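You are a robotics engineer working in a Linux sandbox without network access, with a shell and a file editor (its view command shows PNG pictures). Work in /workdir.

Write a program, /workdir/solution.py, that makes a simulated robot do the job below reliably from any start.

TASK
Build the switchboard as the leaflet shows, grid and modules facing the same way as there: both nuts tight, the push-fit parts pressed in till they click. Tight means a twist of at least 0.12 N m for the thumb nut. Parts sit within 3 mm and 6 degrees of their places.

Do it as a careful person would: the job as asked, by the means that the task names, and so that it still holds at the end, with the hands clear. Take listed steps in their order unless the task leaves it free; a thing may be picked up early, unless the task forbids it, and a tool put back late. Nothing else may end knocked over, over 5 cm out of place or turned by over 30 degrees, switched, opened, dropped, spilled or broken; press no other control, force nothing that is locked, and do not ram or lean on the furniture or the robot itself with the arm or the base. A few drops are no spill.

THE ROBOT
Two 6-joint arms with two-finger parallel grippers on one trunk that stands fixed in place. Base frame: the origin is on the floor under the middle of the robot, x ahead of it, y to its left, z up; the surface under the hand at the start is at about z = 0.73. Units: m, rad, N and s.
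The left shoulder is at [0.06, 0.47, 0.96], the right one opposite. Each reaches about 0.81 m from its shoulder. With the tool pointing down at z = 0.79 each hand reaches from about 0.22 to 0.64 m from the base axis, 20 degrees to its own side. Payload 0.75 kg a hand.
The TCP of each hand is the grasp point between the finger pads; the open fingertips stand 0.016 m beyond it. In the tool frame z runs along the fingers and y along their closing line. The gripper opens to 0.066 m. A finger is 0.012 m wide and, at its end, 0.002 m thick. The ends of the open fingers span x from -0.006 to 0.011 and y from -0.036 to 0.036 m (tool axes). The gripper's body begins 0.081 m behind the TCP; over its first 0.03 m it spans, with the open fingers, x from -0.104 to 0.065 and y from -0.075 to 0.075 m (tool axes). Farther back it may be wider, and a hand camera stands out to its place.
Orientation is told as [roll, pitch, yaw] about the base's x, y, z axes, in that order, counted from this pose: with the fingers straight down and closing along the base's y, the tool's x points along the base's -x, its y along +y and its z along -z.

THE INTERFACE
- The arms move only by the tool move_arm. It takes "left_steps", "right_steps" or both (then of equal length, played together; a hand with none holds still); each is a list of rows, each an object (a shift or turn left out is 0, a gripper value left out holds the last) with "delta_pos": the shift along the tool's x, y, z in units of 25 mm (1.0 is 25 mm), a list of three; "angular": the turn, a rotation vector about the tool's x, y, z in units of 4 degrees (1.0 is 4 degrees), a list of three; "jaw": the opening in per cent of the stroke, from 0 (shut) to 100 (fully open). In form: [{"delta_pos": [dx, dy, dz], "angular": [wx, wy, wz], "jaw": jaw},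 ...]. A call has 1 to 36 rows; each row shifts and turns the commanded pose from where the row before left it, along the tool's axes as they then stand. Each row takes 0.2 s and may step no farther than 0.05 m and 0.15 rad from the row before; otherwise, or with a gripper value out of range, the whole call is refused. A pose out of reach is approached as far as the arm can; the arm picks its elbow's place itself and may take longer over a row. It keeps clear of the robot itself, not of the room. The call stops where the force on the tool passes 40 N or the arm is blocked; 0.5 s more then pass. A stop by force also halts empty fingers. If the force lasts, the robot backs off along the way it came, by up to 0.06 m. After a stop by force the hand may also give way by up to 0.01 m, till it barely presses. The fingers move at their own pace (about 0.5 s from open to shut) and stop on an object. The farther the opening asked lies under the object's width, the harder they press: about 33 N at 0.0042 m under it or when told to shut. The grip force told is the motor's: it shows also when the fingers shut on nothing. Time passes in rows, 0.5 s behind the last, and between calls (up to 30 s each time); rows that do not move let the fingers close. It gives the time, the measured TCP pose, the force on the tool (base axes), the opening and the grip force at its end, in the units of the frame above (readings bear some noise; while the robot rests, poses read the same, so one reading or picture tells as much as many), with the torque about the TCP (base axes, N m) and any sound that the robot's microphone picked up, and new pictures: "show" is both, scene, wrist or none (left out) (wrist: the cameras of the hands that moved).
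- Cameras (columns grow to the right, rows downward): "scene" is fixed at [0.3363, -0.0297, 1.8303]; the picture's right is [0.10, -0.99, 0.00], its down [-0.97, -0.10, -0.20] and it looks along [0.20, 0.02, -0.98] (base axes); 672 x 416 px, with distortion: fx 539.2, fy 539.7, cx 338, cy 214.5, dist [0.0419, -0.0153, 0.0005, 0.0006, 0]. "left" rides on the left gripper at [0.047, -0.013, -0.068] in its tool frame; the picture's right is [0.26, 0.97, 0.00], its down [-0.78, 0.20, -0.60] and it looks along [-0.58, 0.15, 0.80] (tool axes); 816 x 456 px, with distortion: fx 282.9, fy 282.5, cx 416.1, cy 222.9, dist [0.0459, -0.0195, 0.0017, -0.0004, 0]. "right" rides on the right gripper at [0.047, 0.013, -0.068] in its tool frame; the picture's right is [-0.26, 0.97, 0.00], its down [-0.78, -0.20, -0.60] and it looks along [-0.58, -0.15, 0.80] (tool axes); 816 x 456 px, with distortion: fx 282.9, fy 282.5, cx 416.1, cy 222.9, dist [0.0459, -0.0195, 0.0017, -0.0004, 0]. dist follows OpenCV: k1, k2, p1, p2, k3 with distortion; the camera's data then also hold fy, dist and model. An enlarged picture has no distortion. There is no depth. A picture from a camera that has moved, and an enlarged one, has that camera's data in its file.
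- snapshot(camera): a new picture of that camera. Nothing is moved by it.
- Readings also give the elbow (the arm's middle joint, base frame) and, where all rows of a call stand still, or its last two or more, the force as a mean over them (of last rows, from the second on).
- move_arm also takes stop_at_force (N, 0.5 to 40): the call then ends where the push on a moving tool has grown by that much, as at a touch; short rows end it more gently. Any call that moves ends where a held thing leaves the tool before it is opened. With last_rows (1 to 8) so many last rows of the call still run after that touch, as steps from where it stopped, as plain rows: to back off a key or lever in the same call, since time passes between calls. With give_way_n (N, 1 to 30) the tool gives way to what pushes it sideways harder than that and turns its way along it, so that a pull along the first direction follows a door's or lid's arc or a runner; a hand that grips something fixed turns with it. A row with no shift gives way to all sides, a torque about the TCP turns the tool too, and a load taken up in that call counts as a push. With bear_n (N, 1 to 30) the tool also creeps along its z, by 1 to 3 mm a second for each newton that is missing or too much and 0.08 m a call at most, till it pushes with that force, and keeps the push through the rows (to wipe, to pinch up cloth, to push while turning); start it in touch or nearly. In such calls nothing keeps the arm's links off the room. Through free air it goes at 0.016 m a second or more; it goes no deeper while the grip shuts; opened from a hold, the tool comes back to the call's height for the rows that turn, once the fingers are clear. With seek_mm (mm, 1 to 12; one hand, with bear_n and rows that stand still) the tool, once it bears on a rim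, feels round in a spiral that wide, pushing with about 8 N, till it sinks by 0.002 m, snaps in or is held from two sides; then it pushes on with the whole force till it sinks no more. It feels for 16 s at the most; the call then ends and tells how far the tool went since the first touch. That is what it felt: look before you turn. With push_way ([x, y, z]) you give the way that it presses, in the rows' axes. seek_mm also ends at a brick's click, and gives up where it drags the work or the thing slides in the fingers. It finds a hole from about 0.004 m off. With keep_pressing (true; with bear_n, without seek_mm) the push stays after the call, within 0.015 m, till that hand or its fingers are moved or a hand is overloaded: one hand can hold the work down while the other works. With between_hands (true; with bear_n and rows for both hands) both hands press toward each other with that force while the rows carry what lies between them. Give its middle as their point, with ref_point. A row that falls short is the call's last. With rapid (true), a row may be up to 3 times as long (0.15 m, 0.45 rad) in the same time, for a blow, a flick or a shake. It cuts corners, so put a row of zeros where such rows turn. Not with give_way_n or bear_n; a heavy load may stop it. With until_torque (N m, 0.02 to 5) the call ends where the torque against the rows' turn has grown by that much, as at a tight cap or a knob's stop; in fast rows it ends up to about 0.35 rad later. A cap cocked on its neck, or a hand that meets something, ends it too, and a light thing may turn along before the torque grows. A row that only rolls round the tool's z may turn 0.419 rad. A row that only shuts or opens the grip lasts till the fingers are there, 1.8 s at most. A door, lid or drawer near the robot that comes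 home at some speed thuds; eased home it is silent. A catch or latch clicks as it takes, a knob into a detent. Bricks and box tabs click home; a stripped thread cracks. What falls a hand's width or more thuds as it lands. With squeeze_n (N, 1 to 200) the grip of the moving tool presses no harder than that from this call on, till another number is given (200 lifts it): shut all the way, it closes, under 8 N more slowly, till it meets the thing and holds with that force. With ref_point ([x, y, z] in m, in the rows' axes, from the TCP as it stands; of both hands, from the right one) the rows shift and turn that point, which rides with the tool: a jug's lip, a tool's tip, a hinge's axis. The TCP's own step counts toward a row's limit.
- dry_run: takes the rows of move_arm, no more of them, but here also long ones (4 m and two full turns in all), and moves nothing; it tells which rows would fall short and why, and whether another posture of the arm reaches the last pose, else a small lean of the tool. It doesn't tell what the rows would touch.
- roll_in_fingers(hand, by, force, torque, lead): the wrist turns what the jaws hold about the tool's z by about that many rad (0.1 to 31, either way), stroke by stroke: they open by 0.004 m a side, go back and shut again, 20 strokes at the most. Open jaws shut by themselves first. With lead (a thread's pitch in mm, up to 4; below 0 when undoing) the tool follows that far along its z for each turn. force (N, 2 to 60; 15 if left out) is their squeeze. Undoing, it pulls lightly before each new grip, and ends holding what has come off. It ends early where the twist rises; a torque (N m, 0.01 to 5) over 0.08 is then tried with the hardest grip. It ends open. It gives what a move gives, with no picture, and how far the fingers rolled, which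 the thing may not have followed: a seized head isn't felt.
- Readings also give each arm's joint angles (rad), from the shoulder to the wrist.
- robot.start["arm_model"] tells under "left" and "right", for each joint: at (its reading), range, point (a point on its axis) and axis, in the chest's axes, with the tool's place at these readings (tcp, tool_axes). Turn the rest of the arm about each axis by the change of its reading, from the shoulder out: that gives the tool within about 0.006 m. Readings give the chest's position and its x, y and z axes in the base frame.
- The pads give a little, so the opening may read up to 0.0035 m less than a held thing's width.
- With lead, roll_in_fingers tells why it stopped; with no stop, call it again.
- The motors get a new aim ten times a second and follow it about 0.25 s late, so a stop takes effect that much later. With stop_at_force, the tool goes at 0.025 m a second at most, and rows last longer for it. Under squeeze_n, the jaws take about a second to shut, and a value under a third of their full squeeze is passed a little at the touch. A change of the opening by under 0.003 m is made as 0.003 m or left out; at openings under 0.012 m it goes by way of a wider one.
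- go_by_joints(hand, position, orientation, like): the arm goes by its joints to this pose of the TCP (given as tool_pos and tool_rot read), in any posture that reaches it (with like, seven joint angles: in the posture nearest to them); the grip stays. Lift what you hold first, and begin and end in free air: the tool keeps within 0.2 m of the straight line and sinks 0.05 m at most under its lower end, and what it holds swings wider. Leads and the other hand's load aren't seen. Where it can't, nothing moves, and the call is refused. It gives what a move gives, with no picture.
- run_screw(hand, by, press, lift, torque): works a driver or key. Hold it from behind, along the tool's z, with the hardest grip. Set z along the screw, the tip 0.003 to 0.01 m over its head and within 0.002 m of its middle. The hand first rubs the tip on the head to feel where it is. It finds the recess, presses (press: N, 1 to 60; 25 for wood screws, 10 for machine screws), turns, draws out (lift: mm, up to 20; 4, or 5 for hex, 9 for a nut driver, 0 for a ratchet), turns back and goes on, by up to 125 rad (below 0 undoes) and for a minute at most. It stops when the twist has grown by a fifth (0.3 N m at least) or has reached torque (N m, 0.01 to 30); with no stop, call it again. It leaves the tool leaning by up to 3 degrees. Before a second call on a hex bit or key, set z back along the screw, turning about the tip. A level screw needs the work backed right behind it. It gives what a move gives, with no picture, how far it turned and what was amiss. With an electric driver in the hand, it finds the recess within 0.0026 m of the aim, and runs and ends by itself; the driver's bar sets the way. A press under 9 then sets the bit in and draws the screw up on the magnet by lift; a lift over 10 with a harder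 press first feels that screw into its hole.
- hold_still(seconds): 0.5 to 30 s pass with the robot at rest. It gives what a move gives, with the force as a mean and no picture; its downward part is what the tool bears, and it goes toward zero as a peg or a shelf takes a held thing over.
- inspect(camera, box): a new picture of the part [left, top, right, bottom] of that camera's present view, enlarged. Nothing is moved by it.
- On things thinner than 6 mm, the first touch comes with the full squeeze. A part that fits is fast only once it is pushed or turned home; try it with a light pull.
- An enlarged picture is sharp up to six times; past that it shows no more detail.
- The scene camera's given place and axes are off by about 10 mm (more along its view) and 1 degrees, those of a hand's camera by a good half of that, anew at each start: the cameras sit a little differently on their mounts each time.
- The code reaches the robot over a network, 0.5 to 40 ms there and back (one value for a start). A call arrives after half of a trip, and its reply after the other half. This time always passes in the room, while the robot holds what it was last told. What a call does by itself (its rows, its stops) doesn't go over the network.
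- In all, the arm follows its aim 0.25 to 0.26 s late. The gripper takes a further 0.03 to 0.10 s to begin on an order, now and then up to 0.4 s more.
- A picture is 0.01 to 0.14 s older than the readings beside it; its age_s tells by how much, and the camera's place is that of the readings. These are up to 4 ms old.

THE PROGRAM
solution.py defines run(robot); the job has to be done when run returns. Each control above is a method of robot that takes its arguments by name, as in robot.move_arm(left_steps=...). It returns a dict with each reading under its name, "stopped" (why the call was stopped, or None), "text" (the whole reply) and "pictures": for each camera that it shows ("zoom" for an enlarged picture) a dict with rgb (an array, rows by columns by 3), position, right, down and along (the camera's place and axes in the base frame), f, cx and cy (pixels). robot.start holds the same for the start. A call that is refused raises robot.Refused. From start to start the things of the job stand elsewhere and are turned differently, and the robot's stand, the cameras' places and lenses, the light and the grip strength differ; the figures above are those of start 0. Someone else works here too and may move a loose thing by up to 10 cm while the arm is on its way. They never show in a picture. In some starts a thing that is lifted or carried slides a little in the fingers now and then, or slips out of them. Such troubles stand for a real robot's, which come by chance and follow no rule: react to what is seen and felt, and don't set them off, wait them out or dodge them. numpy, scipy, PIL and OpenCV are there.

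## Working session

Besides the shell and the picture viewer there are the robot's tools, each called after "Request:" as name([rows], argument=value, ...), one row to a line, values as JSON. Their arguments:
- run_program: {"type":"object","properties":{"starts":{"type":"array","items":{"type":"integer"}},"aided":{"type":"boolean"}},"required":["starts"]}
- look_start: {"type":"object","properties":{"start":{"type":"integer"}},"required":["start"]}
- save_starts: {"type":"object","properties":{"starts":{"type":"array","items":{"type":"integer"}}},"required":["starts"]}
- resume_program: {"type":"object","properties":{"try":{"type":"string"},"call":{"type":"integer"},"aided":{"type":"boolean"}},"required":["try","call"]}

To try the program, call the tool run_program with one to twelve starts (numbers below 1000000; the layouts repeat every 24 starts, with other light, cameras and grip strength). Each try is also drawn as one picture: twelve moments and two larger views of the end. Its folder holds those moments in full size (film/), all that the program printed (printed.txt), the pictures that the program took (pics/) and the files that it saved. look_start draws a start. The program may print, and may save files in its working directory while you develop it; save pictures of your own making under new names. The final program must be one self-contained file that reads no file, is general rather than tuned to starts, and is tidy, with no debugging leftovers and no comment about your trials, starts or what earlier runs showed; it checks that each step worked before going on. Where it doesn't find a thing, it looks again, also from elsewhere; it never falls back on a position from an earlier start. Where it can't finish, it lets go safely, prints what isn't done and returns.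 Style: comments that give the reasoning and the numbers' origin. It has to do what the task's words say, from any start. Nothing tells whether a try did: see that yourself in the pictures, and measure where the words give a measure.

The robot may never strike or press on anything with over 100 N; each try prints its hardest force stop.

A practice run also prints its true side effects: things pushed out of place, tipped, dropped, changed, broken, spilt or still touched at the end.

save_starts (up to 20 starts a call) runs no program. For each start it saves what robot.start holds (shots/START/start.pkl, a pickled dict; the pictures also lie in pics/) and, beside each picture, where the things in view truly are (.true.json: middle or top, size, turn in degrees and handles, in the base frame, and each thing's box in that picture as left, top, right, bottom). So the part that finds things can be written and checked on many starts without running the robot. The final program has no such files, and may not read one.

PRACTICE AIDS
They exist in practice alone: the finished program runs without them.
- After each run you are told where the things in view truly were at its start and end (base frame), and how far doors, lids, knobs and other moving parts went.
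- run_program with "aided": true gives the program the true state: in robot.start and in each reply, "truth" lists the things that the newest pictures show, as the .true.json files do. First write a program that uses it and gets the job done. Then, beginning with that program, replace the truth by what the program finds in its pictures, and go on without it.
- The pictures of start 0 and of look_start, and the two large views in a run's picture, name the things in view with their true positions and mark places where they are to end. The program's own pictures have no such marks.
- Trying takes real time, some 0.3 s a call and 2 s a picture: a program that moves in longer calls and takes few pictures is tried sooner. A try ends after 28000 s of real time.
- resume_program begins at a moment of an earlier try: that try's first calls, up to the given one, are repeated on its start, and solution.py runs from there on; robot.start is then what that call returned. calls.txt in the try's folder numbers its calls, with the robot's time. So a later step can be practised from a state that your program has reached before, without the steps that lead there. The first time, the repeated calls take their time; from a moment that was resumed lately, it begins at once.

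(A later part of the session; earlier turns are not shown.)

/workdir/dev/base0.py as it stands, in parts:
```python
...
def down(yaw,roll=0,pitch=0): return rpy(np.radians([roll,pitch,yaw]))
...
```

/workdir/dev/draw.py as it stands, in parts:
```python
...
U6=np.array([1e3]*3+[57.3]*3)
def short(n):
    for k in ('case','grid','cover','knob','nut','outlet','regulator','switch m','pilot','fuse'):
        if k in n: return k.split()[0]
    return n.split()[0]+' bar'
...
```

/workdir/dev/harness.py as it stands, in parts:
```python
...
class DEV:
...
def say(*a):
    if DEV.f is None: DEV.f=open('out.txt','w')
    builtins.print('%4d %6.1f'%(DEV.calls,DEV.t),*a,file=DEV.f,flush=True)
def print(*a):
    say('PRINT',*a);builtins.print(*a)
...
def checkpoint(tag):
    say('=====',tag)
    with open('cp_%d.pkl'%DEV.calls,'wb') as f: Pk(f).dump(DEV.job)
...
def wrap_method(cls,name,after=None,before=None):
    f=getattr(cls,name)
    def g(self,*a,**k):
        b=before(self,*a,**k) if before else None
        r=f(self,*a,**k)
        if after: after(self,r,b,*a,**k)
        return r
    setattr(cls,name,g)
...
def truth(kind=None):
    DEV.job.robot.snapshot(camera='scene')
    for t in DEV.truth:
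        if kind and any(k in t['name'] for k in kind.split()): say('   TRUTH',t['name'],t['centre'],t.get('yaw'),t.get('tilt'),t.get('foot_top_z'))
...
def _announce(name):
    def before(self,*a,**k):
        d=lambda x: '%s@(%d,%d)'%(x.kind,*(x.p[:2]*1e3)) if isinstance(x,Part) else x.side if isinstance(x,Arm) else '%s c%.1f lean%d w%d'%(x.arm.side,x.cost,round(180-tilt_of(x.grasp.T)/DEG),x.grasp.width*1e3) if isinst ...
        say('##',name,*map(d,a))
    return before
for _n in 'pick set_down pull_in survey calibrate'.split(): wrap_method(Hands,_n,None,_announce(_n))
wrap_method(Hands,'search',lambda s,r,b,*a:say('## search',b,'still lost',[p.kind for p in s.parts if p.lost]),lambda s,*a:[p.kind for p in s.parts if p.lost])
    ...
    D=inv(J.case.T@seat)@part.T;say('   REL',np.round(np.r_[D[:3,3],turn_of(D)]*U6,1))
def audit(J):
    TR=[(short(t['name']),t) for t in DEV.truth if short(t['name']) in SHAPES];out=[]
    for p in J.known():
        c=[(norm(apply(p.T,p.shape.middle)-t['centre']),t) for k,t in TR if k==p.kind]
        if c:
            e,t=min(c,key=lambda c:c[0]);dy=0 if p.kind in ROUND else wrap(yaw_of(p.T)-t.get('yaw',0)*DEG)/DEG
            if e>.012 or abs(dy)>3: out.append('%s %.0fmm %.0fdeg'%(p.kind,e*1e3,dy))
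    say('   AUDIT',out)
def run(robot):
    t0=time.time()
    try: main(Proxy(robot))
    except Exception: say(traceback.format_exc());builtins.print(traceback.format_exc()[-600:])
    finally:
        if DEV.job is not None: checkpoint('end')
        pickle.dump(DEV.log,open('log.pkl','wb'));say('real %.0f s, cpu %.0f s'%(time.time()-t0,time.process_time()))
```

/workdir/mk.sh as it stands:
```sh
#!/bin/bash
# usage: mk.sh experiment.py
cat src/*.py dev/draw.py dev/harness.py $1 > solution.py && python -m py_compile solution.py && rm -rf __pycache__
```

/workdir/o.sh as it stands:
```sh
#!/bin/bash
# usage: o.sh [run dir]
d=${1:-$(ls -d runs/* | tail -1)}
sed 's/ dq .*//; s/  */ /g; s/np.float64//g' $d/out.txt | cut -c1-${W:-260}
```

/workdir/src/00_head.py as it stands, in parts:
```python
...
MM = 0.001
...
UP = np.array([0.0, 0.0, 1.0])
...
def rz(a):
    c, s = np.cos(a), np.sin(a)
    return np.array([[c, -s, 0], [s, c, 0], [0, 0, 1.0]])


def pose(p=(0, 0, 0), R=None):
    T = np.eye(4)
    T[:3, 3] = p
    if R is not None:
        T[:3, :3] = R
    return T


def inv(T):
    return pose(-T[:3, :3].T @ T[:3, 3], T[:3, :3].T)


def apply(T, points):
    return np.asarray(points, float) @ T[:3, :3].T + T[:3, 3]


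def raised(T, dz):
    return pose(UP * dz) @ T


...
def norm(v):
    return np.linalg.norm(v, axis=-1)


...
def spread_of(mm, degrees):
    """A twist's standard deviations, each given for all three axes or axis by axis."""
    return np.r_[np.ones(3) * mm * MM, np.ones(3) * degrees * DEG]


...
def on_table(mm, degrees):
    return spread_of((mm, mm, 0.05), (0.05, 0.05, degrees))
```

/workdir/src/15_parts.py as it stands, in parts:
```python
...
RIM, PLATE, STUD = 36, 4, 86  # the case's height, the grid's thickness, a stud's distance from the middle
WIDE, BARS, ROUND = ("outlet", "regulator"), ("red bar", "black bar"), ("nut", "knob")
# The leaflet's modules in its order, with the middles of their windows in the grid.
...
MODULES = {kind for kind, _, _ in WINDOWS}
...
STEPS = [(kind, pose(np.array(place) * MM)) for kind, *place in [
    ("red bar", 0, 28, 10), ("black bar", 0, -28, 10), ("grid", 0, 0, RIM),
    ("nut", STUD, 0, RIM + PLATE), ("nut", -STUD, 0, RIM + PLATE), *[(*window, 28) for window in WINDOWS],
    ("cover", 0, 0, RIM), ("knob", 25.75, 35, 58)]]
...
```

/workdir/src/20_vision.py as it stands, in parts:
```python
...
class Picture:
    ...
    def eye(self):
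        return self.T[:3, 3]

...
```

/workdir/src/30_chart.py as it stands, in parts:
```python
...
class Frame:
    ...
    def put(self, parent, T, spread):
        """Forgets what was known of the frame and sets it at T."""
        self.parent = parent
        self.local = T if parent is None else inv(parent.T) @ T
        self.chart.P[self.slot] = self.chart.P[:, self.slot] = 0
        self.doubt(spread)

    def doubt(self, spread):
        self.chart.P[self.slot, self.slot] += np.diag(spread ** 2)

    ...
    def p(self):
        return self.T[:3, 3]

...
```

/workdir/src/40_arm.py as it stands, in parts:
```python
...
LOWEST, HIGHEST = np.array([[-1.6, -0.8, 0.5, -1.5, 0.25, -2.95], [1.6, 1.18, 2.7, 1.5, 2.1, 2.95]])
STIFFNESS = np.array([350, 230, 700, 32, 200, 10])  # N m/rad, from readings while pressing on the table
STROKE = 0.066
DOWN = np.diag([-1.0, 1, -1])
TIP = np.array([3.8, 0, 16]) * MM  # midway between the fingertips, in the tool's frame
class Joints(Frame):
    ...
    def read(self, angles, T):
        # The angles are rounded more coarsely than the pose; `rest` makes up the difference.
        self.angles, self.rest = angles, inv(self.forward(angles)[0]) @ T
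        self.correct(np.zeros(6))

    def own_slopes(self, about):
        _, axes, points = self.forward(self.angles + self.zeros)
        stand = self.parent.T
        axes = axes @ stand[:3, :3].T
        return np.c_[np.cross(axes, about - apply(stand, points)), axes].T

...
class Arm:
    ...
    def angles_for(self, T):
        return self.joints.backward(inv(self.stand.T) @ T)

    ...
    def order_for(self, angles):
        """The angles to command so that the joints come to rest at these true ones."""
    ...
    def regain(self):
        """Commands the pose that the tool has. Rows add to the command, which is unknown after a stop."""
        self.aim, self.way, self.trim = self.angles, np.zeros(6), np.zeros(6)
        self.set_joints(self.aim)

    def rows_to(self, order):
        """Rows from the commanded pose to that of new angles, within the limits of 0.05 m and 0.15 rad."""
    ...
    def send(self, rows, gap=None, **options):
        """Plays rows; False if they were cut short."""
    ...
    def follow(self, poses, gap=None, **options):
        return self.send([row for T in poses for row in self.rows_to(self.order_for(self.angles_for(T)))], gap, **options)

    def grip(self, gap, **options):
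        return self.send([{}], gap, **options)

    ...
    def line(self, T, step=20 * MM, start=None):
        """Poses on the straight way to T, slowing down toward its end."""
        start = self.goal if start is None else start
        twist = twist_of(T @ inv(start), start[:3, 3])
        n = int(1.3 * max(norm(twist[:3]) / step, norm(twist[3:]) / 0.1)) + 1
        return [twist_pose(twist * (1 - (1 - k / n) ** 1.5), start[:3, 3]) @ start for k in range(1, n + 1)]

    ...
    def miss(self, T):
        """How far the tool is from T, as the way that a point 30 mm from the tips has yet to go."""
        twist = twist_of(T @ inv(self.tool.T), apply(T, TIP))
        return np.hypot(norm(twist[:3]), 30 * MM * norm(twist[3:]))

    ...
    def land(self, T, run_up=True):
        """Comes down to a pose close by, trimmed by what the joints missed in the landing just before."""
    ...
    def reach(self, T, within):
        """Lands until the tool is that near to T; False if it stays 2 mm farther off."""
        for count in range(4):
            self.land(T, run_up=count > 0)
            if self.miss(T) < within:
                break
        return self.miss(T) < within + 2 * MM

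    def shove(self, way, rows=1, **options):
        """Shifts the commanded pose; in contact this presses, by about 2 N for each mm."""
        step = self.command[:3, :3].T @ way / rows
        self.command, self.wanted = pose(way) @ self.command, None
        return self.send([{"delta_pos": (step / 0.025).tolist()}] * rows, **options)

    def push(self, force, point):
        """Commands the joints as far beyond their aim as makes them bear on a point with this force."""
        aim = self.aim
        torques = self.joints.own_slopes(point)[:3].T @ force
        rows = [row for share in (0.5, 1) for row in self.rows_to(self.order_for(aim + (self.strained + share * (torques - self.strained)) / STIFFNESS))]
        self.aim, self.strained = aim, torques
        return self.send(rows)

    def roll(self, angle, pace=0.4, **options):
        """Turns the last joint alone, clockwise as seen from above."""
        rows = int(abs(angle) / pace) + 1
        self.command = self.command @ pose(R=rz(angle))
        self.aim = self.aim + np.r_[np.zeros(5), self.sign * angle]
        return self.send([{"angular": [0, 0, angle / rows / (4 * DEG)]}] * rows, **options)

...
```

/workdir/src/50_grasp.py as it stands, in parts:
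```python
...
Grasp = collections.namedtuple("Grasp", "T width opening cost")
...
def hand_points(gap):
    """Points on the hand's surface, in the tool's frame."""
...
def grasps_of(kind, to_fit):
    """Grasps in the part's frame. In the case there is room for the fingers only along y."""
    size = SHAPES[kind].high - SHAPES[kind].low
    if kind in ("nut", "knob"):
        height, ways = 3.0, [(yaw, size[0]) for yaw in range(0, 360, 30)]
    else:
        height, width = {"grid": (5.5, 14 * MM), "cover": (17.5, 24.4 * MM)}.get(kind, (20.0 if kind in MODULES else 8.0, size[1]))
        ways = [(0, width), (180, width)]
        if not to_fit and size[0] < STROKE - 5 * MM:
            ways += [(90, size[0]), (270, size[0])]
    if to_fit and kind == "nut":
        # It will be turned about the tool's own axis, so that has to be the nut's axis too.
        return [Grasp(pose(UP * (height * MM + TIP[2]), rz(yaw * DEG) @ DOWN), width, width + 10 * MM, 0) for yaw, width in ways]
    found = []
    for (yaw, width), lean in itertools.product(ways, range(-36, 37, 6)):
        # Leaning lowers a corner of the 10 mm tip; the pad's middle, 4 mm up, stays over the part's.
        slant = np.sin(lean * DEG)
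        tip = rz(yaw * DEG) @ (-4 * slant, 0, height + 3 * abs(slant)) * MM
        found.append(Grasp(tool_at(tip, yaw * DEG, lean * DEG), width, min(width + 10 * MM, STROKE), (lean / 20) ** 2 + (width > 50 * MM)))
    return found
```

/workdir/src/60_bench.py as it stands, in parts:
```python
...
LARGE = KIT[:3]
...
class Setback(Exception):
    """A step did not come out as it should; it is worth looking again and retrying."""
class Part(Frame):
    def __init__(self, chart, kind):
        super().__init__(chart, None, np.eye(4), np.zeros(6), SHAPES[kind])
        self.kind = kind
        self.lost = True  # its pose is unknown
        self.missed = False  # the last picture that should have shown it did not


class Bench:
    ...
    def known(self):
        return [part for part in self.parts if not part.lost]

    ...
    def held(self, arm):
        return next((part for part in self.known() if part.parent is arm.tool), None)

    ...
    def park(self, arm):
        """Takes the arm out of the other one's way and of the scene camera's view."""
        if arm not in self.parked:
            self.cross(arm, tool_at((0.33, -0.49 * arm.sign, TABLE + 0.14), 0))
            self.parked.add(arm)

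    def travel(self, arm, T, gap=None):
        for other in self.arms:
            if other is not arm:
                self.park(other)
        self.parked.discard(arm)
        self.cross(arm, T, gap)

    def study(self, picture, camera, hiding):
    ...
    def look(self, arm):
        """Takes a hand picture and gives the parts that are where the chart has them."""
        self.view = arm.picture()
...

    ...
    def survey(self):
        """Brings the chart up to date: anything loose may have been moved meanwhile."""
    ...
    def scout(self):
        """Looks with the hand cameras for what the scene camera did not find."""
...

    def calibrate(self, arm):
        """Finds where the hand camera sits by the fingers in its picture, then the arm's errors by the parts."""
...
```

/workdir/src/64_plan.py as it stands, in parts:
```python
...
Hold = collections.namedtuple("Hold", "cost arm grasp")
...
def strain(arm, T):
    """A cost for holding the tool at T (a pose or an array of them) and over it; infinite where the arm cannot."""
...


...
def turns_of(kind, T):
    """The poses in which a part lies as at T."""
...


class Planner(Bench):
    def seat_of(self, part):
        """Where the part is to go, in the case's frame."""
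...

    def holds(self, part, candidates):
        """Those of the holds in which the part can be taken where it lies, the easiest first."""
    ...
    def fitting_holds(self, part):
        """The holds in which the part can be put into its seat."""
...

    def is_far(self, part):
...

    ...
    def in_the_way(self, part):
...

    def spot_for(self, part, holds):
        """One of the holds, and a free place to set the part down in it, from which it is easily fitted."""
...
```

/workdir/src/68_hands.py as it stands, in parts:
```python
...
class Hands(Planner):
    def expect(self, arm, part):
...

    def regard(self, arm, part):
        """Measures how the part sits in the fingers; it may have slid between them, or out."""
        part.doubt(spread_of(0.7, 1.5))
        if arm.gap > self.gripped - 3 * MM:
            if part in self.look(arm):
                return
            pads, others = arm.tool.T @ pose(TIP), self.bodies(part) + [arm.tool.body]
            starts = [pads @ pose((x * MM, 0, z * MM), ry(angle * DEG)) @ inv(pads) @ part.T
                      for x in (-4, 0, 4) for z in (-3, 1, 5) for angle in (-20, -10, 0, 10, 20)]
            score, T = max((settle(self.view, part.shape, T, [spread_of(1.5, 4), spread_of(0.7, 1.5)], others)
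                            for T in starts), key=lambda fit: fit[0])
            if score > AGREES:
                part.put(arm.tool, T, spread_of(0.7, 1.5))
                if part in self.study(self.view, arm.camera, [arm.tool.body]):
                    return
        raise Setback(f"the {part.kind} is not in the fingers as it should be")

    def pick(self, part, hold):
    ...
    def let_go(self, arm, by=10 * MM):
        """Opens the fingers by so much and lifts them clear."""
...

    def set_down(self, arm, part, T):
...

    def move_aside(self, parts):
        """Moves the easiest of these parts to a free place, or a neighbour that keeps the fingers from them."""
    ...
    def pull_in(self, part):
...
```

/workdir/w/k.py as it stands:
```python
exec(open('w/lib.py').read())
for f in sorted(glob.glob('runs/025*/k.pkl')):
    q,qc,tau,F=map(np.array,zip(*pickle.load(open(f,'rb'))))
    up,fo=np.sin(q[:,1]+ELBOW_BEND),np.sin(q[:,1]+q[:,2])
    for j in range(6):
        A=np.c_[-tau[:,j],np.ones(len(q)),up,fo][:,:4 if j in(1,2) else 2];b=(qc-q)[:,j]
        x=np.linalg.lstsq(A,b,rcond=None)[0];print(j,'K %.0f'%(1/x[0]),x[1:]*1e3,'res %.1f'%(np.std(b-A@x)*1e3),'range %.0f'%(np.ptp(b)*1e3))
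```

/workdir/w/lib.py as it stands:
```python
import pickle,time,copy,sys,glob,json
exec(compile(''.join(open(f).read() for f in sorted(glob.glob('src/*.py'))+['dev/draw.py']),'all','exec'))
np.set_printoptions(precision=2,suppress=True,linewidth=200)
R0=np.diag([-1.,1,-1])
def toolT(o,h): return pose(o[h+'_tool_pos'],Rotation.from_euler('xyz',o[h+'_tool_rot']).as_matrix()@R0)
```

```bash
cd /workdir && W=300 ./o.sh | head -40; sed -i 's/024/025/' w/k.py; python w/k.py
```

```text
 17 22.3 0 [ 0. -26. -7. -0. -0. -2.] [ 0.21 -1.96 -0.76 -0.01 0.09 -0.01] [-0.8 0.5 4.1] [ 0.1 0.1 0.1 -0. -0. 0.1]
 19 24.2 8 [-0. 14. 5. 1. -1. -1.] [-0.85 -5.75 -2.31 -0.28 0.31 -0. ] [ 0.4 2.5 12.1] [ 0. -0.1 0. 0. -0. -0. ]
 21 26.2 16 [-0. 31. 7. -0. -2. -1.] [-0.12 -9.43 -3.87 -0.05 0.45 0.02] [-1.3 2.4 19.7] [ 0. -0.1 -0.1 0. -0. -0. ]
 23 28.1 24 [-1. 48. 11. -2. -4. -1.] [ 0.18 -12.48 -5.21 0.05 0.56 -0.02] [-2. 2.5 26. ] [ 0. -0.2 -0.1 0. -0. -0. ]
 37 41.0 0 [ -0. -27. -7. 3. -0. -5.] [ 0.45 -1.54 -0.85 0.05 -0.17 -0. ] [-0.6 -0.5 2.6] [ 0.2 0.2 0. 0. -0. 0.1]
 39 42.9 8 [-1. 17. 5. 10. 7. -6.] [-0.29 -6.53 -4.32 -0.15 -1.32 0.02] [ 1.7 -2.9 9.6] [-0.1 0. -0.1 0. -0. 0.1]
 41 44.9 16 [ 0. 39. 7. 8. 15. -7.] [ -0.21 -11.77 -5.83 -0.22 -1.12 -0.02] [-0.7 2.7 20.2] [-0.1 -0.3 -0.2 -0.2 0.2 0.4]
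 43 46.8 24 [-0. 60. 12. 11. 18. -8.] [ -1.07 -18.11 -9.12 -0.5 -1.82 -0.02] [ 0.2 4.1 30.8] [-0.2 -0.4 -0.2 -0.2 0.2 0.4]
 58 61.4 0 [ 0. -23. -7. 3. 3. -2.] [-0.28 -1.51 -0.85 -0.18 -0.1 0.03] [0.6 0.1 2.8] [ 0.3 -0.2 0.2 -0.1 -0.1 -0. ]
 60 63.4 8 [ 1. 15. 4. 14. 3. -4.] [-1.06 -6.24 -3.18 -0.91 -0.01 -0.07] [ 2.1 1. 12.5] [ 0.2 -0.4 0.1 -0.2 -0. 0.2]
 62 65.3 16 [ 2. 32. 8. 21. 5. -1.] [-0.81 -9.09 -4.47 -1.04 -0.07 -0.07] [ 1.4 1.3 18.4] [ 0.2 -0.5 -0. -0.3 0.2 0.2]
 64 67.2 24 [ 3. 49. 12. 25. 7. 3.] [ -0.79 -16.55 -9.03 -1.78 -0.55 -0.07] [ 2.9 -1.4 32.6] [ 0.1 -0.5 -0.1 -0.4 0.4 0.4]
 81 87.8 0 [ -0. -26. -6. 0. -0. -0.] [-0.21 -1.23 -0.16 -0.08 0.3 -0.01] [-0.5 -1.6 3.1] [ 0. 0.1 -0. -0. 0. -0. ]
 83 89.7 8 [ 0. 14. 4. -0. -1. 0.] [ 0. -7.44 -2.84 0.06 0.71 0.03] [-1.3 -1.9 16.3] [ 0.2 -0.1 0. -0. 0. -0. ]
 85 91.6 16 [ 1. 31. 7. -2. -1. 1.] [ -0.1 -12.12 -5.1 0.07 0.79 0.03] [-1. -1.8 25.8] [ 0.3 -0.1 -0. -0. 0. -0. ]
 87 93.5 24 [ 1. 49. 9. -3. -1. 1.] [ -0.23 -15.2 -6.82 -0. 0.58 0. ] [-0.3 -1.3 31.5] [ 0.4 -0.2 0.1 0. -0. -0. ]
 102 107.2 0 [ -0. -28. -6. 2. -0. -0.] [-0.06 -0.21 -0.01 0.04 -0.02 0.04] [-0.2 -0.7 0.4] [ 0.2 -0. -0.1 -0.1 -0.1 0.1]
 104 109.2 8 [ 2. 18. 3. 1. 11. 4.] [-0.63 -9.75 -5.06 -0.26 -1.12 0.02] [ 0.4 -1.6 16.3] [ 0.8 -0.1 0.2 0.2 0.1 -0. ]
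 106 111.1 16 [ 3. 40. 7. 2. 15. 3.] [ -0.84 -10.91 -6.13 -0.42 -1.64 -0.06] [ 1.5 -0.2 17.4] [ 0.9 -0.1 0.2 0.2 0.2 -0.2]
 108 113.0 24 [ 3. 61. 12. 7. 16. -2.] [ -0.56 -14.84 -8.02 -0.35 -1.94 -0.03] [ 0.7 -0.9 24.3] [ 1.1 -0.3 0.2 0.2 0.2 -0.4]
 124 128.4 0 [ -0. -24. -6. 0. 0. -1.] [ 0.85 -2.85 -0.76 0.1 0.23 0.01] [-2.8 -1.2 6.8] [-0.2 0. 0. 0. -0. 0. ]
 126 130.3 8 [ 0. 15. 3. 15. 1. -0.] [-0.63 -7.72 -3.97 -0.88 -0.06 -0.01] [ 1.4 -0.2 15.5] [ 0. -0.2 0.1 0. -0. 0. ]
 128 132.3 16 [ 2. 32. 7. 21. 2. 0.] [ -1.2 -10.45 -4.89 -1.23 0.23 -0.06] [ 1.7 -2.1 21.7] [ 0.2 -0.3 0.1 0.1 0.2 -0.2]
 130 134.2 24 [ 6. 48. 15. 17. -2. 4.] [ -1.07 -12.29 -6.19 -1.35 0.04 -0. ] [ 2.1 -0.6 25. ] [ 0.4 -0.4 0.2 0.3 0.7 -1. ]
 132 136.3 ===== end
 132 136.3 real 59 s, cpu 1 s
0 K 625 [0.19] res 1.3 range 7
1 K 180 [-30.1    7.3   -5.83] res 7.7 range 89
2 K 412 [ 23.09 -94.51  64.82] res 2.7 range 23
3 K 67 [0.7] res 3.0 range 28
4 K 133 [1.92] res 2.2 range 22
5 K 259 [-1.05] res 3.1 range 12
```

```bash
cd /workdir && python - <<'EOF'
s=open('src/40_arm.py').read()
a=s.index('    def shove(');b=s.index('    def roll(')
s=s[:a]+'''    def push(self, force, point):
        """Commands each joint as far beyond its aim as it takes to bear straight down on a point."""
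        aim = self.aim
        order = self.order_for(aim - force * self.joints.own_slopes(point)[2] / STIFFNESS)
        self.aim = aim
        return self.send(self.rows_to(order))

'''+s[b:]
s=s.replace('''STIFFNESS = np.array([350, 230, 700, 32, 200, 10])''','''STIFFNESS = np.array([400, 230, 650, 45, 180, 10])''')
open('src/40_arm.py','w').write(s)

s=open('src/50_grasp.py').read()
a=s.index('    if to_fit and kind == "nut":');b=s.index('    found = []')
s=s[:a]+s[b:]
open('src/50_grasp.py','w').write(s)

s=open('src/60_bench.py').read()
s=s.replace('''        self.missed = False  # the last picture that should have shown it did not
''','''        self.missed = False  # the last picture that should have shown it did not
        self.seat = np.eye(4) if kind == "case" else None  # the seat in the case that it has been put in
''')
open('src/60_bench.py','w').write(s)

s=open('src/68_hands.py').read()
s=s.replace('''        """Measures how the part sits in the fingers; it may have slid between them, or out."""''','''        """A look that also measures how the part sits in the fingers; it may have slid between them, or out."""''')
s=s.replace('''            if part in self.look(arm):
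                return
''','''            seen = self.look(arm)
            if part in seen:
                return seen
''')
s=s.replace('''                if part in self.study(self.view, arm.camera, [arm.tool.body]):
                    return
''','''                seen = self.study(self.view, arm.camera, [arm.tool.body])
                if part in seen:
                    return seen
''')
open('src/68_hands.py','w').write(s)
EOF
cat > src/70_build.py <<'EOF'
# --------------------------------------------------------------------------------------
# Building.
# --------------------------------------------------------------------------------------

# Heights over its seat (mm): where a part meets its socket, and how far the hand brings it down. A nut
# meets its thread at 5; under 4.5 the fingers that hold the cover would stand on the modules.
HEIGHTS = {"grid": (15, 0.5), "nut": (11, 6), "cover": (4, 5.5), "knob": (8, 0),
           **dict.fromkeys(BARS, (6.5, 0)), **dict.fromkeys(MODULES, (12, 0))}
WOUND = 2.8  # rad that the wrist can roll either way
TIGHT = 0.22  # N m as read: the 0.12 that are asked, 0.04 of the wrist's own friction, and a margin


class Builder(Hands):
    def __init__(self, robot):
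        super().__init__(robot)
        self.to_do = list(STEPS)

    def base_of(self, part):
        """The part that this one is fitted into."""
        kind = "grid" if part.kind in MODULES | {"cover"} else "regulator" if part.kind == "knob" else "case"
        return next(other for other in self.parts if other.kind == kind)

    def home_of(self, part):
        base = self.base_of(part)
        return base.T @ inv(base.seat) @ self.seat_of(part)

    def height_of(self, part):
        return part.p[2] - self.home_of(part)[2, 3]

    def insert(self, arm, part):
        """Brings the held part into its socket and lets go; True if that is all that it needs."""
        base, (entry, depth) = self.base_of(part), np.array(HEIGHTS[part.kind]) * MM
        facing = min(turns_of(part.kind, np.eye(4)), key=lambda F: strain(arm, self.home_of(part) @ F @ inv(part.local)))

        def over(height):
            return raised(self.home_of(part), height) @ facing @ inv(part.local)

        def misfit():
            """Looks, and gives how far the part's corners are beside their places."""
            if base not in self.regard(arm, part):
                base.missed = True
                raise Setback(f"the {base.kind} is not where it was")
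            if part.kind in ROUND:
                return norm((part.p - self.home_of(part)[:3, 3])[:2])
            foot = part.shape.hull * (1, 1, 0)
            return np.abs(apply(inv(self.home_of(part)) @ part.T, foot) - foot)[:, :2].max()

        self.travel(arm, over(entry + 30 * MM))
        misfit()
        arm.follow(arm.line(over(entry + 9 * MM), 8 * MM))
        misfit()
        for _ in range(4):
            for count in range(6):
                arm.land(over(entry + 3 * MM))
                # The sockets leave 0.5 mm a side, and their rounded edges lead a little more.
                if misfit() < (0.45 + 0.1 * count) * MM:
                    break
            arm.land(over(max(entry - 4 * MM, depth)), run_up=False)
            misfit()
            if depth > entry or self.height_of(part) < entry - 2 * MM:
                break
        else:
            raise Setback(f"the {part.kind} stays on the rim of its socket")
        arm.heard = ""
        if depth < entry:
            arm.follow(arm.line(over(depth), 3 * MM))
        clicked = depth == 0 and self.click(arm, part)
        arm.regain()
        part.seat = self.seat_of(part)
        part.put(base, raised(self.home_of(part), 5 * MM * (part.kind == "nut")), on_table(0.6, 0.4))
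        self.withdraw(arm, part)
        return clicked or part is self.grid

    def withdraw(self, arm, part):
        """Leaves a part in the case; the touch may have shifted the case a little."""
        self.case.doubt(on_table(2, 1))
        part.doubt(spread_of((0, 0, 1), 0))
        self.let_go(arm, 6 * MM)
        arm.grip(50 * MM)
        self.expect(arm, part)

    def click(self, arm, part):
        """Presses harder and harder; push fits take up to 25 N, and the robot stops at 40."""
        for force in range(0, 33, 4):
            if "snap" in arm.heard or arm.force[2] > 33 or not arm.push(force, part.p):
                break
        return "snap" in arm.heard

    def press(self, part):
        """Presses a part home with both fingertips, near the edges of its top where it has no controls."""
        _, arm, grasp = self.fitting_holds(part)[0]
        points = apply(grasp.T, hand_points(0))
        top = raised(grasp.T, part.shape.solids[0].corners[:, 2].max() - points[:, 2].min())
        self.travel(arm, raised(part.T @ top, 15 * MM), grasp.width - 6 * MM)
        self.expect(arm, part)
        arm.heard = ""
        arm.reach(raised(part.T @ top, 3 * MM), 1 * MM)
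        arm.land(part.T @ top, run_up=False)
        clicked = self.click(arm, part)
        arm.regain()
        part.doubt(spread_of((0.3, 0.3, 2), 0))
        arm.follow(arm.line(raised(arm.goal, 5 * MM)))
        self.withdraw(arm, part)
        if not clicked:
            raise Setback(f"the {part.kind} did not click")

    def tighten(self, nut):
        """Runs a nut down in strokes of nearly a turn, about seven of them, and then tightens it."""
        arm = min(self.arms, key=lambda a: norm(nut.p - a.stand.p))

        def astride():
            T = pose(self.home_of(nut)[:3, 3] + UP * (3.5 * MM + TIP[2]), DOWN)
            return T @ pose(R=rz(-WOUND - arm.sign * arm.angles_for(T)[5]))

        self.travel(arm, raised(astride(), 20 * MM), 28 * MM)
        self.expect(arm, nut)
        snug = tight = False
        for _ in range(12):
            if arm.miss(astride()) > 1.3 * MM and not arm.reach(astride(), 0.8 * MM):
                raise Setback("the fingers did not get round the nut")
            arm.regain()
            if snug or self.height_of(nut) < 0.3 * MM:
                tight = self.twist(arm)
            if not tight:
                # A light grip lets the pads slip before the fast stroke could strip the thread.
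                arm.grip(0, squeeze_n=12)
                snug = not arm.roll(WOUND - arm.sign * arm.aim[5], until_torque=0.06)
            arm.grip(28 * MM, squeeze_n=200)
            arm.roll(-WOUND - arm.sign * arm.aim[5])
            self.case.doubt(on_table(1.5, 0.7))
            nut.doubt(spread_of((0, 0, 0.8), 0))
            self.expect(arm, nut)
            if tight:
                break
        self.let_go(arm, 0)
        if not tight or self.height_of(nut) > 1.5 * MM:
            raise Setback("the nut did not come tight on the grid")

    def twist(self, arm):
        """Turns a nut in small steps with the full grip; a seated one resists by about 1 N m a radian."""
        arm.grip(0, squeeze_n=200)
        torques = []
        while len(torques) < 14 and sum(torques[-2:]) < 2 * TIGHT:
            arm.roll(0.05)
            torques.append(arm.torque[2])
        # A weak grip slips a little sooner; three readings average their noise out.
        return sum(torques[-2:]) >= 2 * TIGHT or sum(sorted(torques)[-3:]) > 3 * (TIGHT - 0.03)

    def advance(self):
        """Does the leaflet's next step, or one thing that has to come before it."""
        kind, seat = self.to_do[0]
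        part = next((part for part in self.known() if part.seat is seat), None)
        done = False
        if part is None:
            parts = [part for part in self.known() if part.kind == kind and part.parent is None]
            if not parts or self.case.lost or self.case.missed:
                raise Setback(f"the {'case' if parts else kind} is not to be seen")
            for large in self.case, parts[0]:
                if large.kind in LARGE and self.is_far(large):
                    others = self.in_the_way(large)
                    return self.move_aside(others) if others else self.pull_in(large)
            options = [(hold, part) for part in parts for hold in self.holds(part, self.fitting_holds(part))[:1]]
            hold, part = min(options, key=lambda option: option[0].cost, default=(None, None))
            if not hold or hold.cost > 5:
                return self.move_aside(parts)
            self.pick(part, hold)
            done = self.insert(hold.arm, part)
        if not done:
            (self.tighten if kind == "nut" else self.press)(part)
        self.to_do.pop(0)

    def free_hands(self):
        """After a setback: lifts the hands clear, and sets down what they still hold."""
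        for arm in self.arms:
            part = self.held(arm)
            if arm in self.parked:
                continue
            if part is None:
                self.let_go(arm, 6 * MM)
                continue
            arm.follow(arm.line(raised(arm.goal, 30 * MM), 8 * MM))
            try:
                self.regard(arm, part)
                width = self.gripped + 2 * MM
                _, T = self.spot_for(part, [Hold(0, arm, Grasp(inv(part.local), width, width + 10 * MM, 0))])
                self.set_down(arm, part, T)
            except Setback:
                part.put(None, part.T, np.zeros(6))
                part.lost = True

    def build(self):
        self.survey()
        for arm in self.arms:
            self.calibrate(arm)
        tries = collections.Counter()
        while self.to_do and tries[len(self.to_do)] < 24:
            try:
                self.survey()
                self.scout()
                self.advance()
                tries[len(self.to_do)] += 1
            except Setback as setback:
                print(f"Setback: {setback}.")
                tries[len(self.to_do)] += 4
                self.free_hands()
        for arm in self.arms:
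            self.park(arm)

EOF
python - <<'EOF'
s=open('/workdir/dev/harness.py').read()
s=s.replace("for _n in 'pick set_down pull_in survey calibrate'.split(): wrap_method(Hands,_n,None,_announce(_n))","for _n in 'pick set_down pull_in survey calibrate insert press tighten free_hands'.split(): wrap_method(Builder,_n,None,_announce(_n))")
s=s.replace('''def audit(J):''','''def _rel(J,r,b,arm,part,*a):
    try: D=inv(J.home_of(part))@part.T
    except (StopIteration,TypeError): return
    if norm(D[:2,3])<.01: say('   REL',part.kind,np.round(np.r_[D[:3,3],Rotation.from_matrix(D[:3,:3]).as_euler('zyx')[::-1]]*U6,1))
wrap_method(Builder,'regard',_rel);wrap_method(Builder,'expect',_rel)
def _adv(J):
    if DEV.truth: truth();audit(J)
    checkpoint('advance %d %s'%(len(STEPS)-len(J.to_do),J.to_do[0][0]))
wrap_method(Builder,'advance',None,_adv)
wrap_method(Builder,'insert',None,lambda J,*a:checkpoint('insert'))
wrap_method(Builder,'withdraw',lambda J,r,b,arm,part:[say('   TRUTH',t['name'],t['centre'],t.get('yaw'),t.get('tilt'),t.get('foot_top_z')) for t in DEV.truth if short(t['name'])==part.kind and norm(t['centre']-part.p)<.03])
def audit(J):''')
s=s.replace("def run(robot):\n    t0","def run(robot):\n    DEV.truth=robot.start.get('truth',[]);t0")
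open('/workdir/dev/harness.py','w').write(s)
EOF
cat > dev/full.py <<'EOF'
def main(robot):
    J=DEV.job=Builder(robot);J.build();print('left to do',len(J.to_do))
EOF
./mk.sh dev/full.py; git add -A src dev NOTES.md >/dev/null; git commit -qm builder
```

```text
bash: git: command not found
bash: git: command not found
```

Request:
run_program(starts=[28,37,38,39], aided=true)

```text
start 28: the program ran to its end; ended at 855 s after 814 calls; force stops 0; side effects: none; picture: runs/026_start28/film.png
truly, at the start (base frame, m): switchboard case middle [0.625, -0.007, 0.755], turned -97.0 degrees; module grid middle [0.703, 0.224, 0.737], turned -92.0 degrees; red terminal bar middle [0.471, 0.031, 0.738], turned -67.0 degrees; black terminal bar middle [0.489, -0.053, 0.738], turned -108.0 degrees; thumb nut middle [0.412, -0.045, 0.735], turned -93.0 degrees; thumb nut middle [0.46, -0.162, 0.735], turned -67.0 degrees; pilot module middle [0.588, -0.263, 0.746], turned -98.0 degrees; switch module middle [0.568, 0.352, 0.747], turned -105.0 degrees; switch module middle [0.499, 0.223, 0.747], turned -64.0 degrees; fan regulator middle [0.554, -0.182, 0.749], turned -81.0 degrees; fuse module middle [0.544, -0.316, 0.746], turned -111.0 degrees; switch module middle [0.567, 0.2, 0.747], turned -116.0 degrees; outlet module middle [0.479, 0.298, 0.745], turned -121.0 degrees; outlet module middle [0.493, 0.138, 0.745], turned -78.0 degrees; switch module middle [0.559, 0.133, 0.747], turned -98.0 degrees; regulator knob middle [0.389, -0.241, 0.737], turned -82.0 degrees
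truly, at the end (base frame, m): switchboard case middle [0.347, 0.001, 0.755], turned -90.0 degrees; module grid middle [0.347, 0.002, 0.773], turned -91.0 degrees; red terminal bar middle [0.375, 0.001, 0.748], turned -91.0 degrees; black terminal bar middle [0.319, 0.002, 0.748], turned -91.0 degrees; thumb nut middle [0.505, -0.095, 0.735], turned -174.0 degrees; thumb nut middle [0.346, -0.085, 0.775], turned -26.0 degrees; pilot module middle [0.588, -0.263, 0.746], turned -98.0 degrees; switch module middle [0.63, 0.409, 0.747], turned -103.0 degrees; switch module middle [0.305, 0.183, 0.747], turned -60.0 degrees; fan regulator middle [0.554, -0.182, 0.749], turned -81.0 degrees; fuse module middle [0.544, -0.316, 0.746], turned -111.0 degrees; switch module middle [0.542, 0.386, 0.747], turned -59.0 degrees; outlet module middle [0.422, 0.285, 0.745], turned -60.0 degrees; outlet module middle [0.404, 0.185, 0.745], turned -29.0 degrees; switch module middle [0.324, 0.262, 0.747], turned 0.0 degrees; regulator knob middle [0.389, -0.241, 0.737], turned -82.0 degrees
Setback: the switch is not where it was.
Setback: the case is not where it was.
Setback: the case is not where it was.
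Setback: the case is not where it was.
Setback: the case is not where it was.
Setback: the case is not where it was.
Setback: the case is not where it was.
left to do 12

start 37: the program ran to its end; ended at 808 s after 766 calls; force stops 0; side effects: none; picture: runs/026_start37/film.png
truly, at the start (base frame, m): switchboard case middle [0.624, 0.0, 0.755], turned -100.0 degrees; module grid middle [0.722, 0.231, 0.737], turned -89.0 degrees; red terminal bar middle [0.433, -0.014, 0.738], turned -72.0 degrees; black terminal bar middle [0.508, -0.064, 0.738], turned -89.0 degrees; thumb nut middle [0.463, -0.086, 0.735], turned -71.0 degrees; thumb nut middle [0.412, -0.12, 0.735], turned -94.0 degrees; pilot module middle [0.547, -0.253, 0.746], turned -102.0 degrees; switch module middle [0.615, 0.359, 0.747], turned -86.0 degrees; switch module middle [0.467, 0.262, 0.747], turned -108.0 degrees; fan regulator middle [0.559, -0.174, 0.749], turned -85.0 degrees; fuse module middle [0.512, -0.337, 0.746], turned -82.0 degrees; switch module middle [0.607, 0.226, 0.747], turned -105.0 degrees; outlet module middle [0.385, 0.269, 0.745], turned -105.0 degrees; outlet module middle [0.396, 0.173, 0.745], turned -80.0 degrees; switch module middle [0.488, 0.026, 0.747], turned -97.0 degrees; regulator knob middle [0.368, -0.192, 0.737], turned -91.0 degrees
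truly, at the end (base frame, m): switchboard case middle [0.348, 0.0, 0.755], turned -93.0 degrees; module grid middle [0.348, 0.0, 0.773], turned -93.0 degrees; red terminal bar middle [0.376, -0.001, 0.748], turned -92.0 degrees; black terminal bar middle [0.32, 0.001, 0.748], turned -93.0 degrees; thumb nut middle [0.507, -0.103, 0.735], turned -72.0 degrees; thumb nut middle [0.344, -0.086, 0.775], turned -158.0 degrees; pilot module middle [0.547, -0.253, 0.746], turned -102.0 degrees; switch module middle [0.615, 0.359, 0.747], turned -86.0 degrees; switch module middle [0.467, 0.262, 0.747], turned -108.0 degrees; fan regulator middle [0.559, -0.174, 0.749], turned -85.0 degrees; fuse module middle [0.512, -0.337, 0.746], turned -82.0 degrees; switch module middle [0.532, 0.4, 0.747], turned -59.0 degrees; outlet module middle [0.385, 0.269, 0.745], turned -105.0 degrees; outlet module middle [0.396, 0.173, 0.745], turned -80.0 degrees; switch module middle [0.312, 0.173, 0.747], turned -1.0 degrees; regulator knob middle [0.368, -0.192, 0.737], turned -91.0 degrees
Setback: the case is not where it was.
Setback: the case is not where it was.
Setback: the case is not where it was.
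Setback: the case is not where it was.
Setback: the case is not where it was.
Setback: the case is not where it was.
left to do 12

start 38: the program ran to its end; ended at 508 s after 647 calls; force stops 0; side effects: none; picture: runs/026_start38/film.png
truly, at the start (base frame, m): switchboard case middle [0.636, -0.009, 0.755], turned -100.0 degrees; module grid middle [0.685, 0.221, 0.737], turned -93.0 degrees; red terminal bar middle [0.496, 0.043, 0.738], turned -75.0 degrees; black terminal bar middle [0.452, -0.05, 0.738], turned -92.0 degrees; thumb nut middle [0.451, -0.133, 0.735], turned -91.0 degrees; thumb nut middle [0.497, -0.221, 0.735], turned -91.0 degrees; pilot module middle [0.546, -0.284, 0.746], turned -65.0 degrees; switch module middle [0.515, 0.323, 0.747], turned -64.0 degrees; switch module middle [0.552, 0.262, 0.747], turned -104.0 degrees; fan regulator middle [0.548, -0.202, 0.749], turned -102.0 degrees; fuse module middle [0.469, -0.314, 0.746], turned -104.0 degrees; switch module middle [0.491, 0.153, 0.747], turned -79.0 degrees; outlet module middle [0.41, 0.226, 0.745], turned -120.0 degrees; outlet module middle [0.417, 0.113, 0.745], turned -117.0 degrees; switch module middle [0.558, 0.17, 0.747], turned -90.0 degrees; regulator knob middle [0.388, -0.13, 0.737], turned -113.0 degrees
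truly, at the end (base frame, m): switchboard case middle [0.353, 0.003, 0.755], turned -91.0 degrees; module grid middle [0.352, 0.004, 0.773], turned -91.0 degrees; red terminal bar middle [0.381, 0.003, 0.748], turned -91.0 degrees; black terminal bar middle [0.325, 0.004, 0.748], turned -91.0 degrees; thumb nut middle [0.452, -0.179, 0.735], turned -90.0 degrees; thumb nut middle [0.497, -0.221, 0.735], turned -91.0 degrees; pilot module middle [0.546, -0.284, 0.746], turned -65.0 degrees; switch module middle [0.449, 0.301, 0.747], turned -29.0 degrees; switch module middle [0.55, 0.381, 0.747], turned -60.0 degrees; fan regulator middle [0.548, -0.202, 0.749], turned -102.0 degrees; fuse module middle [0.469, -0.314, 0.746], turned -104.0 degrees; switch module middle [0.329, 0.281, 0.747], turned -30.0 degrees; outlet module middle [0.41, 0.226, 0.745], turned -120.0 degrees; outlet module middle [0.31, 0.179, 0.745], turned -90.0 degrees; switch module middle [0.389, 0.341, 0.747], turned -29.0 degrees; regulator knob middle [0.351, -0.161, 0.737], turned -112.0 degrees
Setback: the outlet is not where it was.
Setback: the left arm was stopped on its way.
Setback: the case is not to be seen.
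Setback: the case is not to be seen.
Setback: the case is not to be seen.
Setback: the case is not to be seen.
Setback: the case is not to be seen.
Setback: the case is not to be seen.
left to do 13

start 39: the program ran to its end; ended at 343 s after 423 calls; force stops 0; side effects: none; picture: runs/026_start39/film.png
truly, at the start (base frame, m): switchboard case middle [0.632, 0.015, 0.755], turned -90.0 degrees; module grid middle [0.698, 0.234, 0.737], turned -90.0 degrees; red terminal bar middle [0.455, 0.069, 0.738], turned -93.0 degrees; black terminal bar middle [0.513, -0.002, 0.738], turned -98.0 degrees; thumb nut middle [0.425, -0.039, 0.735], turned -98.0 degrees; thumb nut middle [0.573, -0.25, 0.735], turned -93.0 degrees; pilot module middle [0.546, -0.144, 0.746], turned -102.0 degrees; switch module middle [0.647, 0.361, 0.747], turned -89.0 degrees; switch module middle [0.507, 0.175, 0.747], turned -114.0 degrees; fan regulator middle [0.433, -0.112, 0.749], turned -69.0 degrees; fuse module middle [0.52, -0.327, 0.746], turned -96.0 degrees; switch module middle [0.54, 0.247, 0.747], turned -72.0 degrees; outlet module middle [0.467, 0.317, 0.745], turned -54.0 degrees; outlet module middle [0.435, 0.142, 0.745], turned -99.0 degrees; switch module middle [0.511, 0.072, 0.747], turned -98.0 degrees; regulator knob middle [0.49, -0.279, 0.737], turned -92.0 degrees
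truly, at the end (base frame, m): switchboard case middle [0.346, 0.002, 0.755], turned -91.0 degrees; module grid middle [0.698, 0.234, 0.737], turned -90.0 degrees; red terminal bar middle [0.374, 0.001, 0.748], turned -91.0 degrees; black terminal bar middle [0.346, -0.24, 0.738], turned 120.0 degrees; thumb nut middle [0.345, -0.16, 0.735], turned -154.0 degrees; thumb nut middle [0.573, -0.25, 0.735], turned -93.0 degrees; pilot module middle [0.546, -0.144, 0.746], turned -102.0 degrees; switch module middle [0.647, 0.361, 0.747], turned -89.0 degrees; switch module middle [0.507, 0.175, 0.747], turned -114.0 degrees; fan regulator middle [0.426, -0.183, 0.749], turned -151.0 degrees; fuse module middle [0.52, -0.327, 0.746], turned -96.0 degrees; switch module middle [0.54, 0.247, 0.747], turned -72.0 degrees; outlet module middle [0.467, 0.317, 0.745], turned -54.0 degrees; outlet module middle [0.407, 0.179, 0.745], turned -31.0 degrees; switch module middle [0.389, 0.278, 0.747], turned -61.0 degrees; regulator knob middle [0.49, -0.279, 0.737], turned -92.0 degrees
Setback: the case is not to be seen.
Setback: the case is not to be seen.
Setback: the case is not to be seen.
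Setback: the case is not to be seen.
Setback: the case is not to be seen.
Setback: the case is not to be seen.
left to do 15
```

```bash
cd /workdir; for d in runs/026*; do echo $d; W=150 ./o.sh $d | grep -E 'PRINT|Error|real|AUDIT \[.+\]' | tail -15; done
```

```text
runs/026_start28
 298 294.8 PRINT Setback: the switch is not where it was.
 619 645.5 PRINT Setback: the case is not where it was.
 654 683.2 PRINT Setback: the case is not where it was.
 690 720.1 PRINT Setback: the case is not where it was.
 725 757.5 PRINT Setback: the case is not where it was.
 760 794.9 PRINT Setback: the case is not where it was.
 798 833.9 PRINT Setback: the case is not where it was.
 814 855.2 PRINT left to do 12
 814 855.2 real 699 s, cpu 63 s
runs/026_start37
 580 606.4 PRINT Setback: the case is not where it was.
 617 644.9 PRINT Setback: the case is not where it was.
 648 679.3 PRINT Setback: the case is not where it was.
 685 718.3 PRINT Setback: the case is not where it was.
 719 754.3 PRINT Setback: the case is not where it was.
 756 792.4 PRINT Setback: the case is not where it was.
 766 807.7 PRINT left to do 12
 766 807.7 real 650 s, cpu 60 s
runs/026_start38
 113 103.2 PRINT Setback: the outlet is not where it was.
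 144 127.4 PRINT Setback: the left arm was stopped on its way.
 562 496.1 PRINT Setback: the case is not to be seen.
 579 496.1 PRINT Setback: the case is not to be seen.
 596 496.1 PRINT Setback: the case is not to be seen.
 613 496.1 PRINT Setback: the case is not to be seen.
 630 496.1 PRINT Setback: the case is not to be seen.
 647 496.1 PRINT Setback: the case is not to be seen.
 647 496.1 PRINT left to do 13
 647 496.1 real 475 s, cpu 59 s
runs/026_start39
 338 335.4 PRINT Setback: the case is not to be seen.
 355 335.4 PRINT Setback: the case is not to be seen.
 372 335.4 PRINT Setback: the case is not to be seen.
 389 335.4 PRINT Setback: the case is not to be seen.
 406 335.4 PRINT Setback: the case is not to be seen.
 423 335.4 PRINT Setback: the case is not to be seen.
 423 335.4 PRINT left to do 15
 423 335.4 real 330 s, cpu 42 s
```

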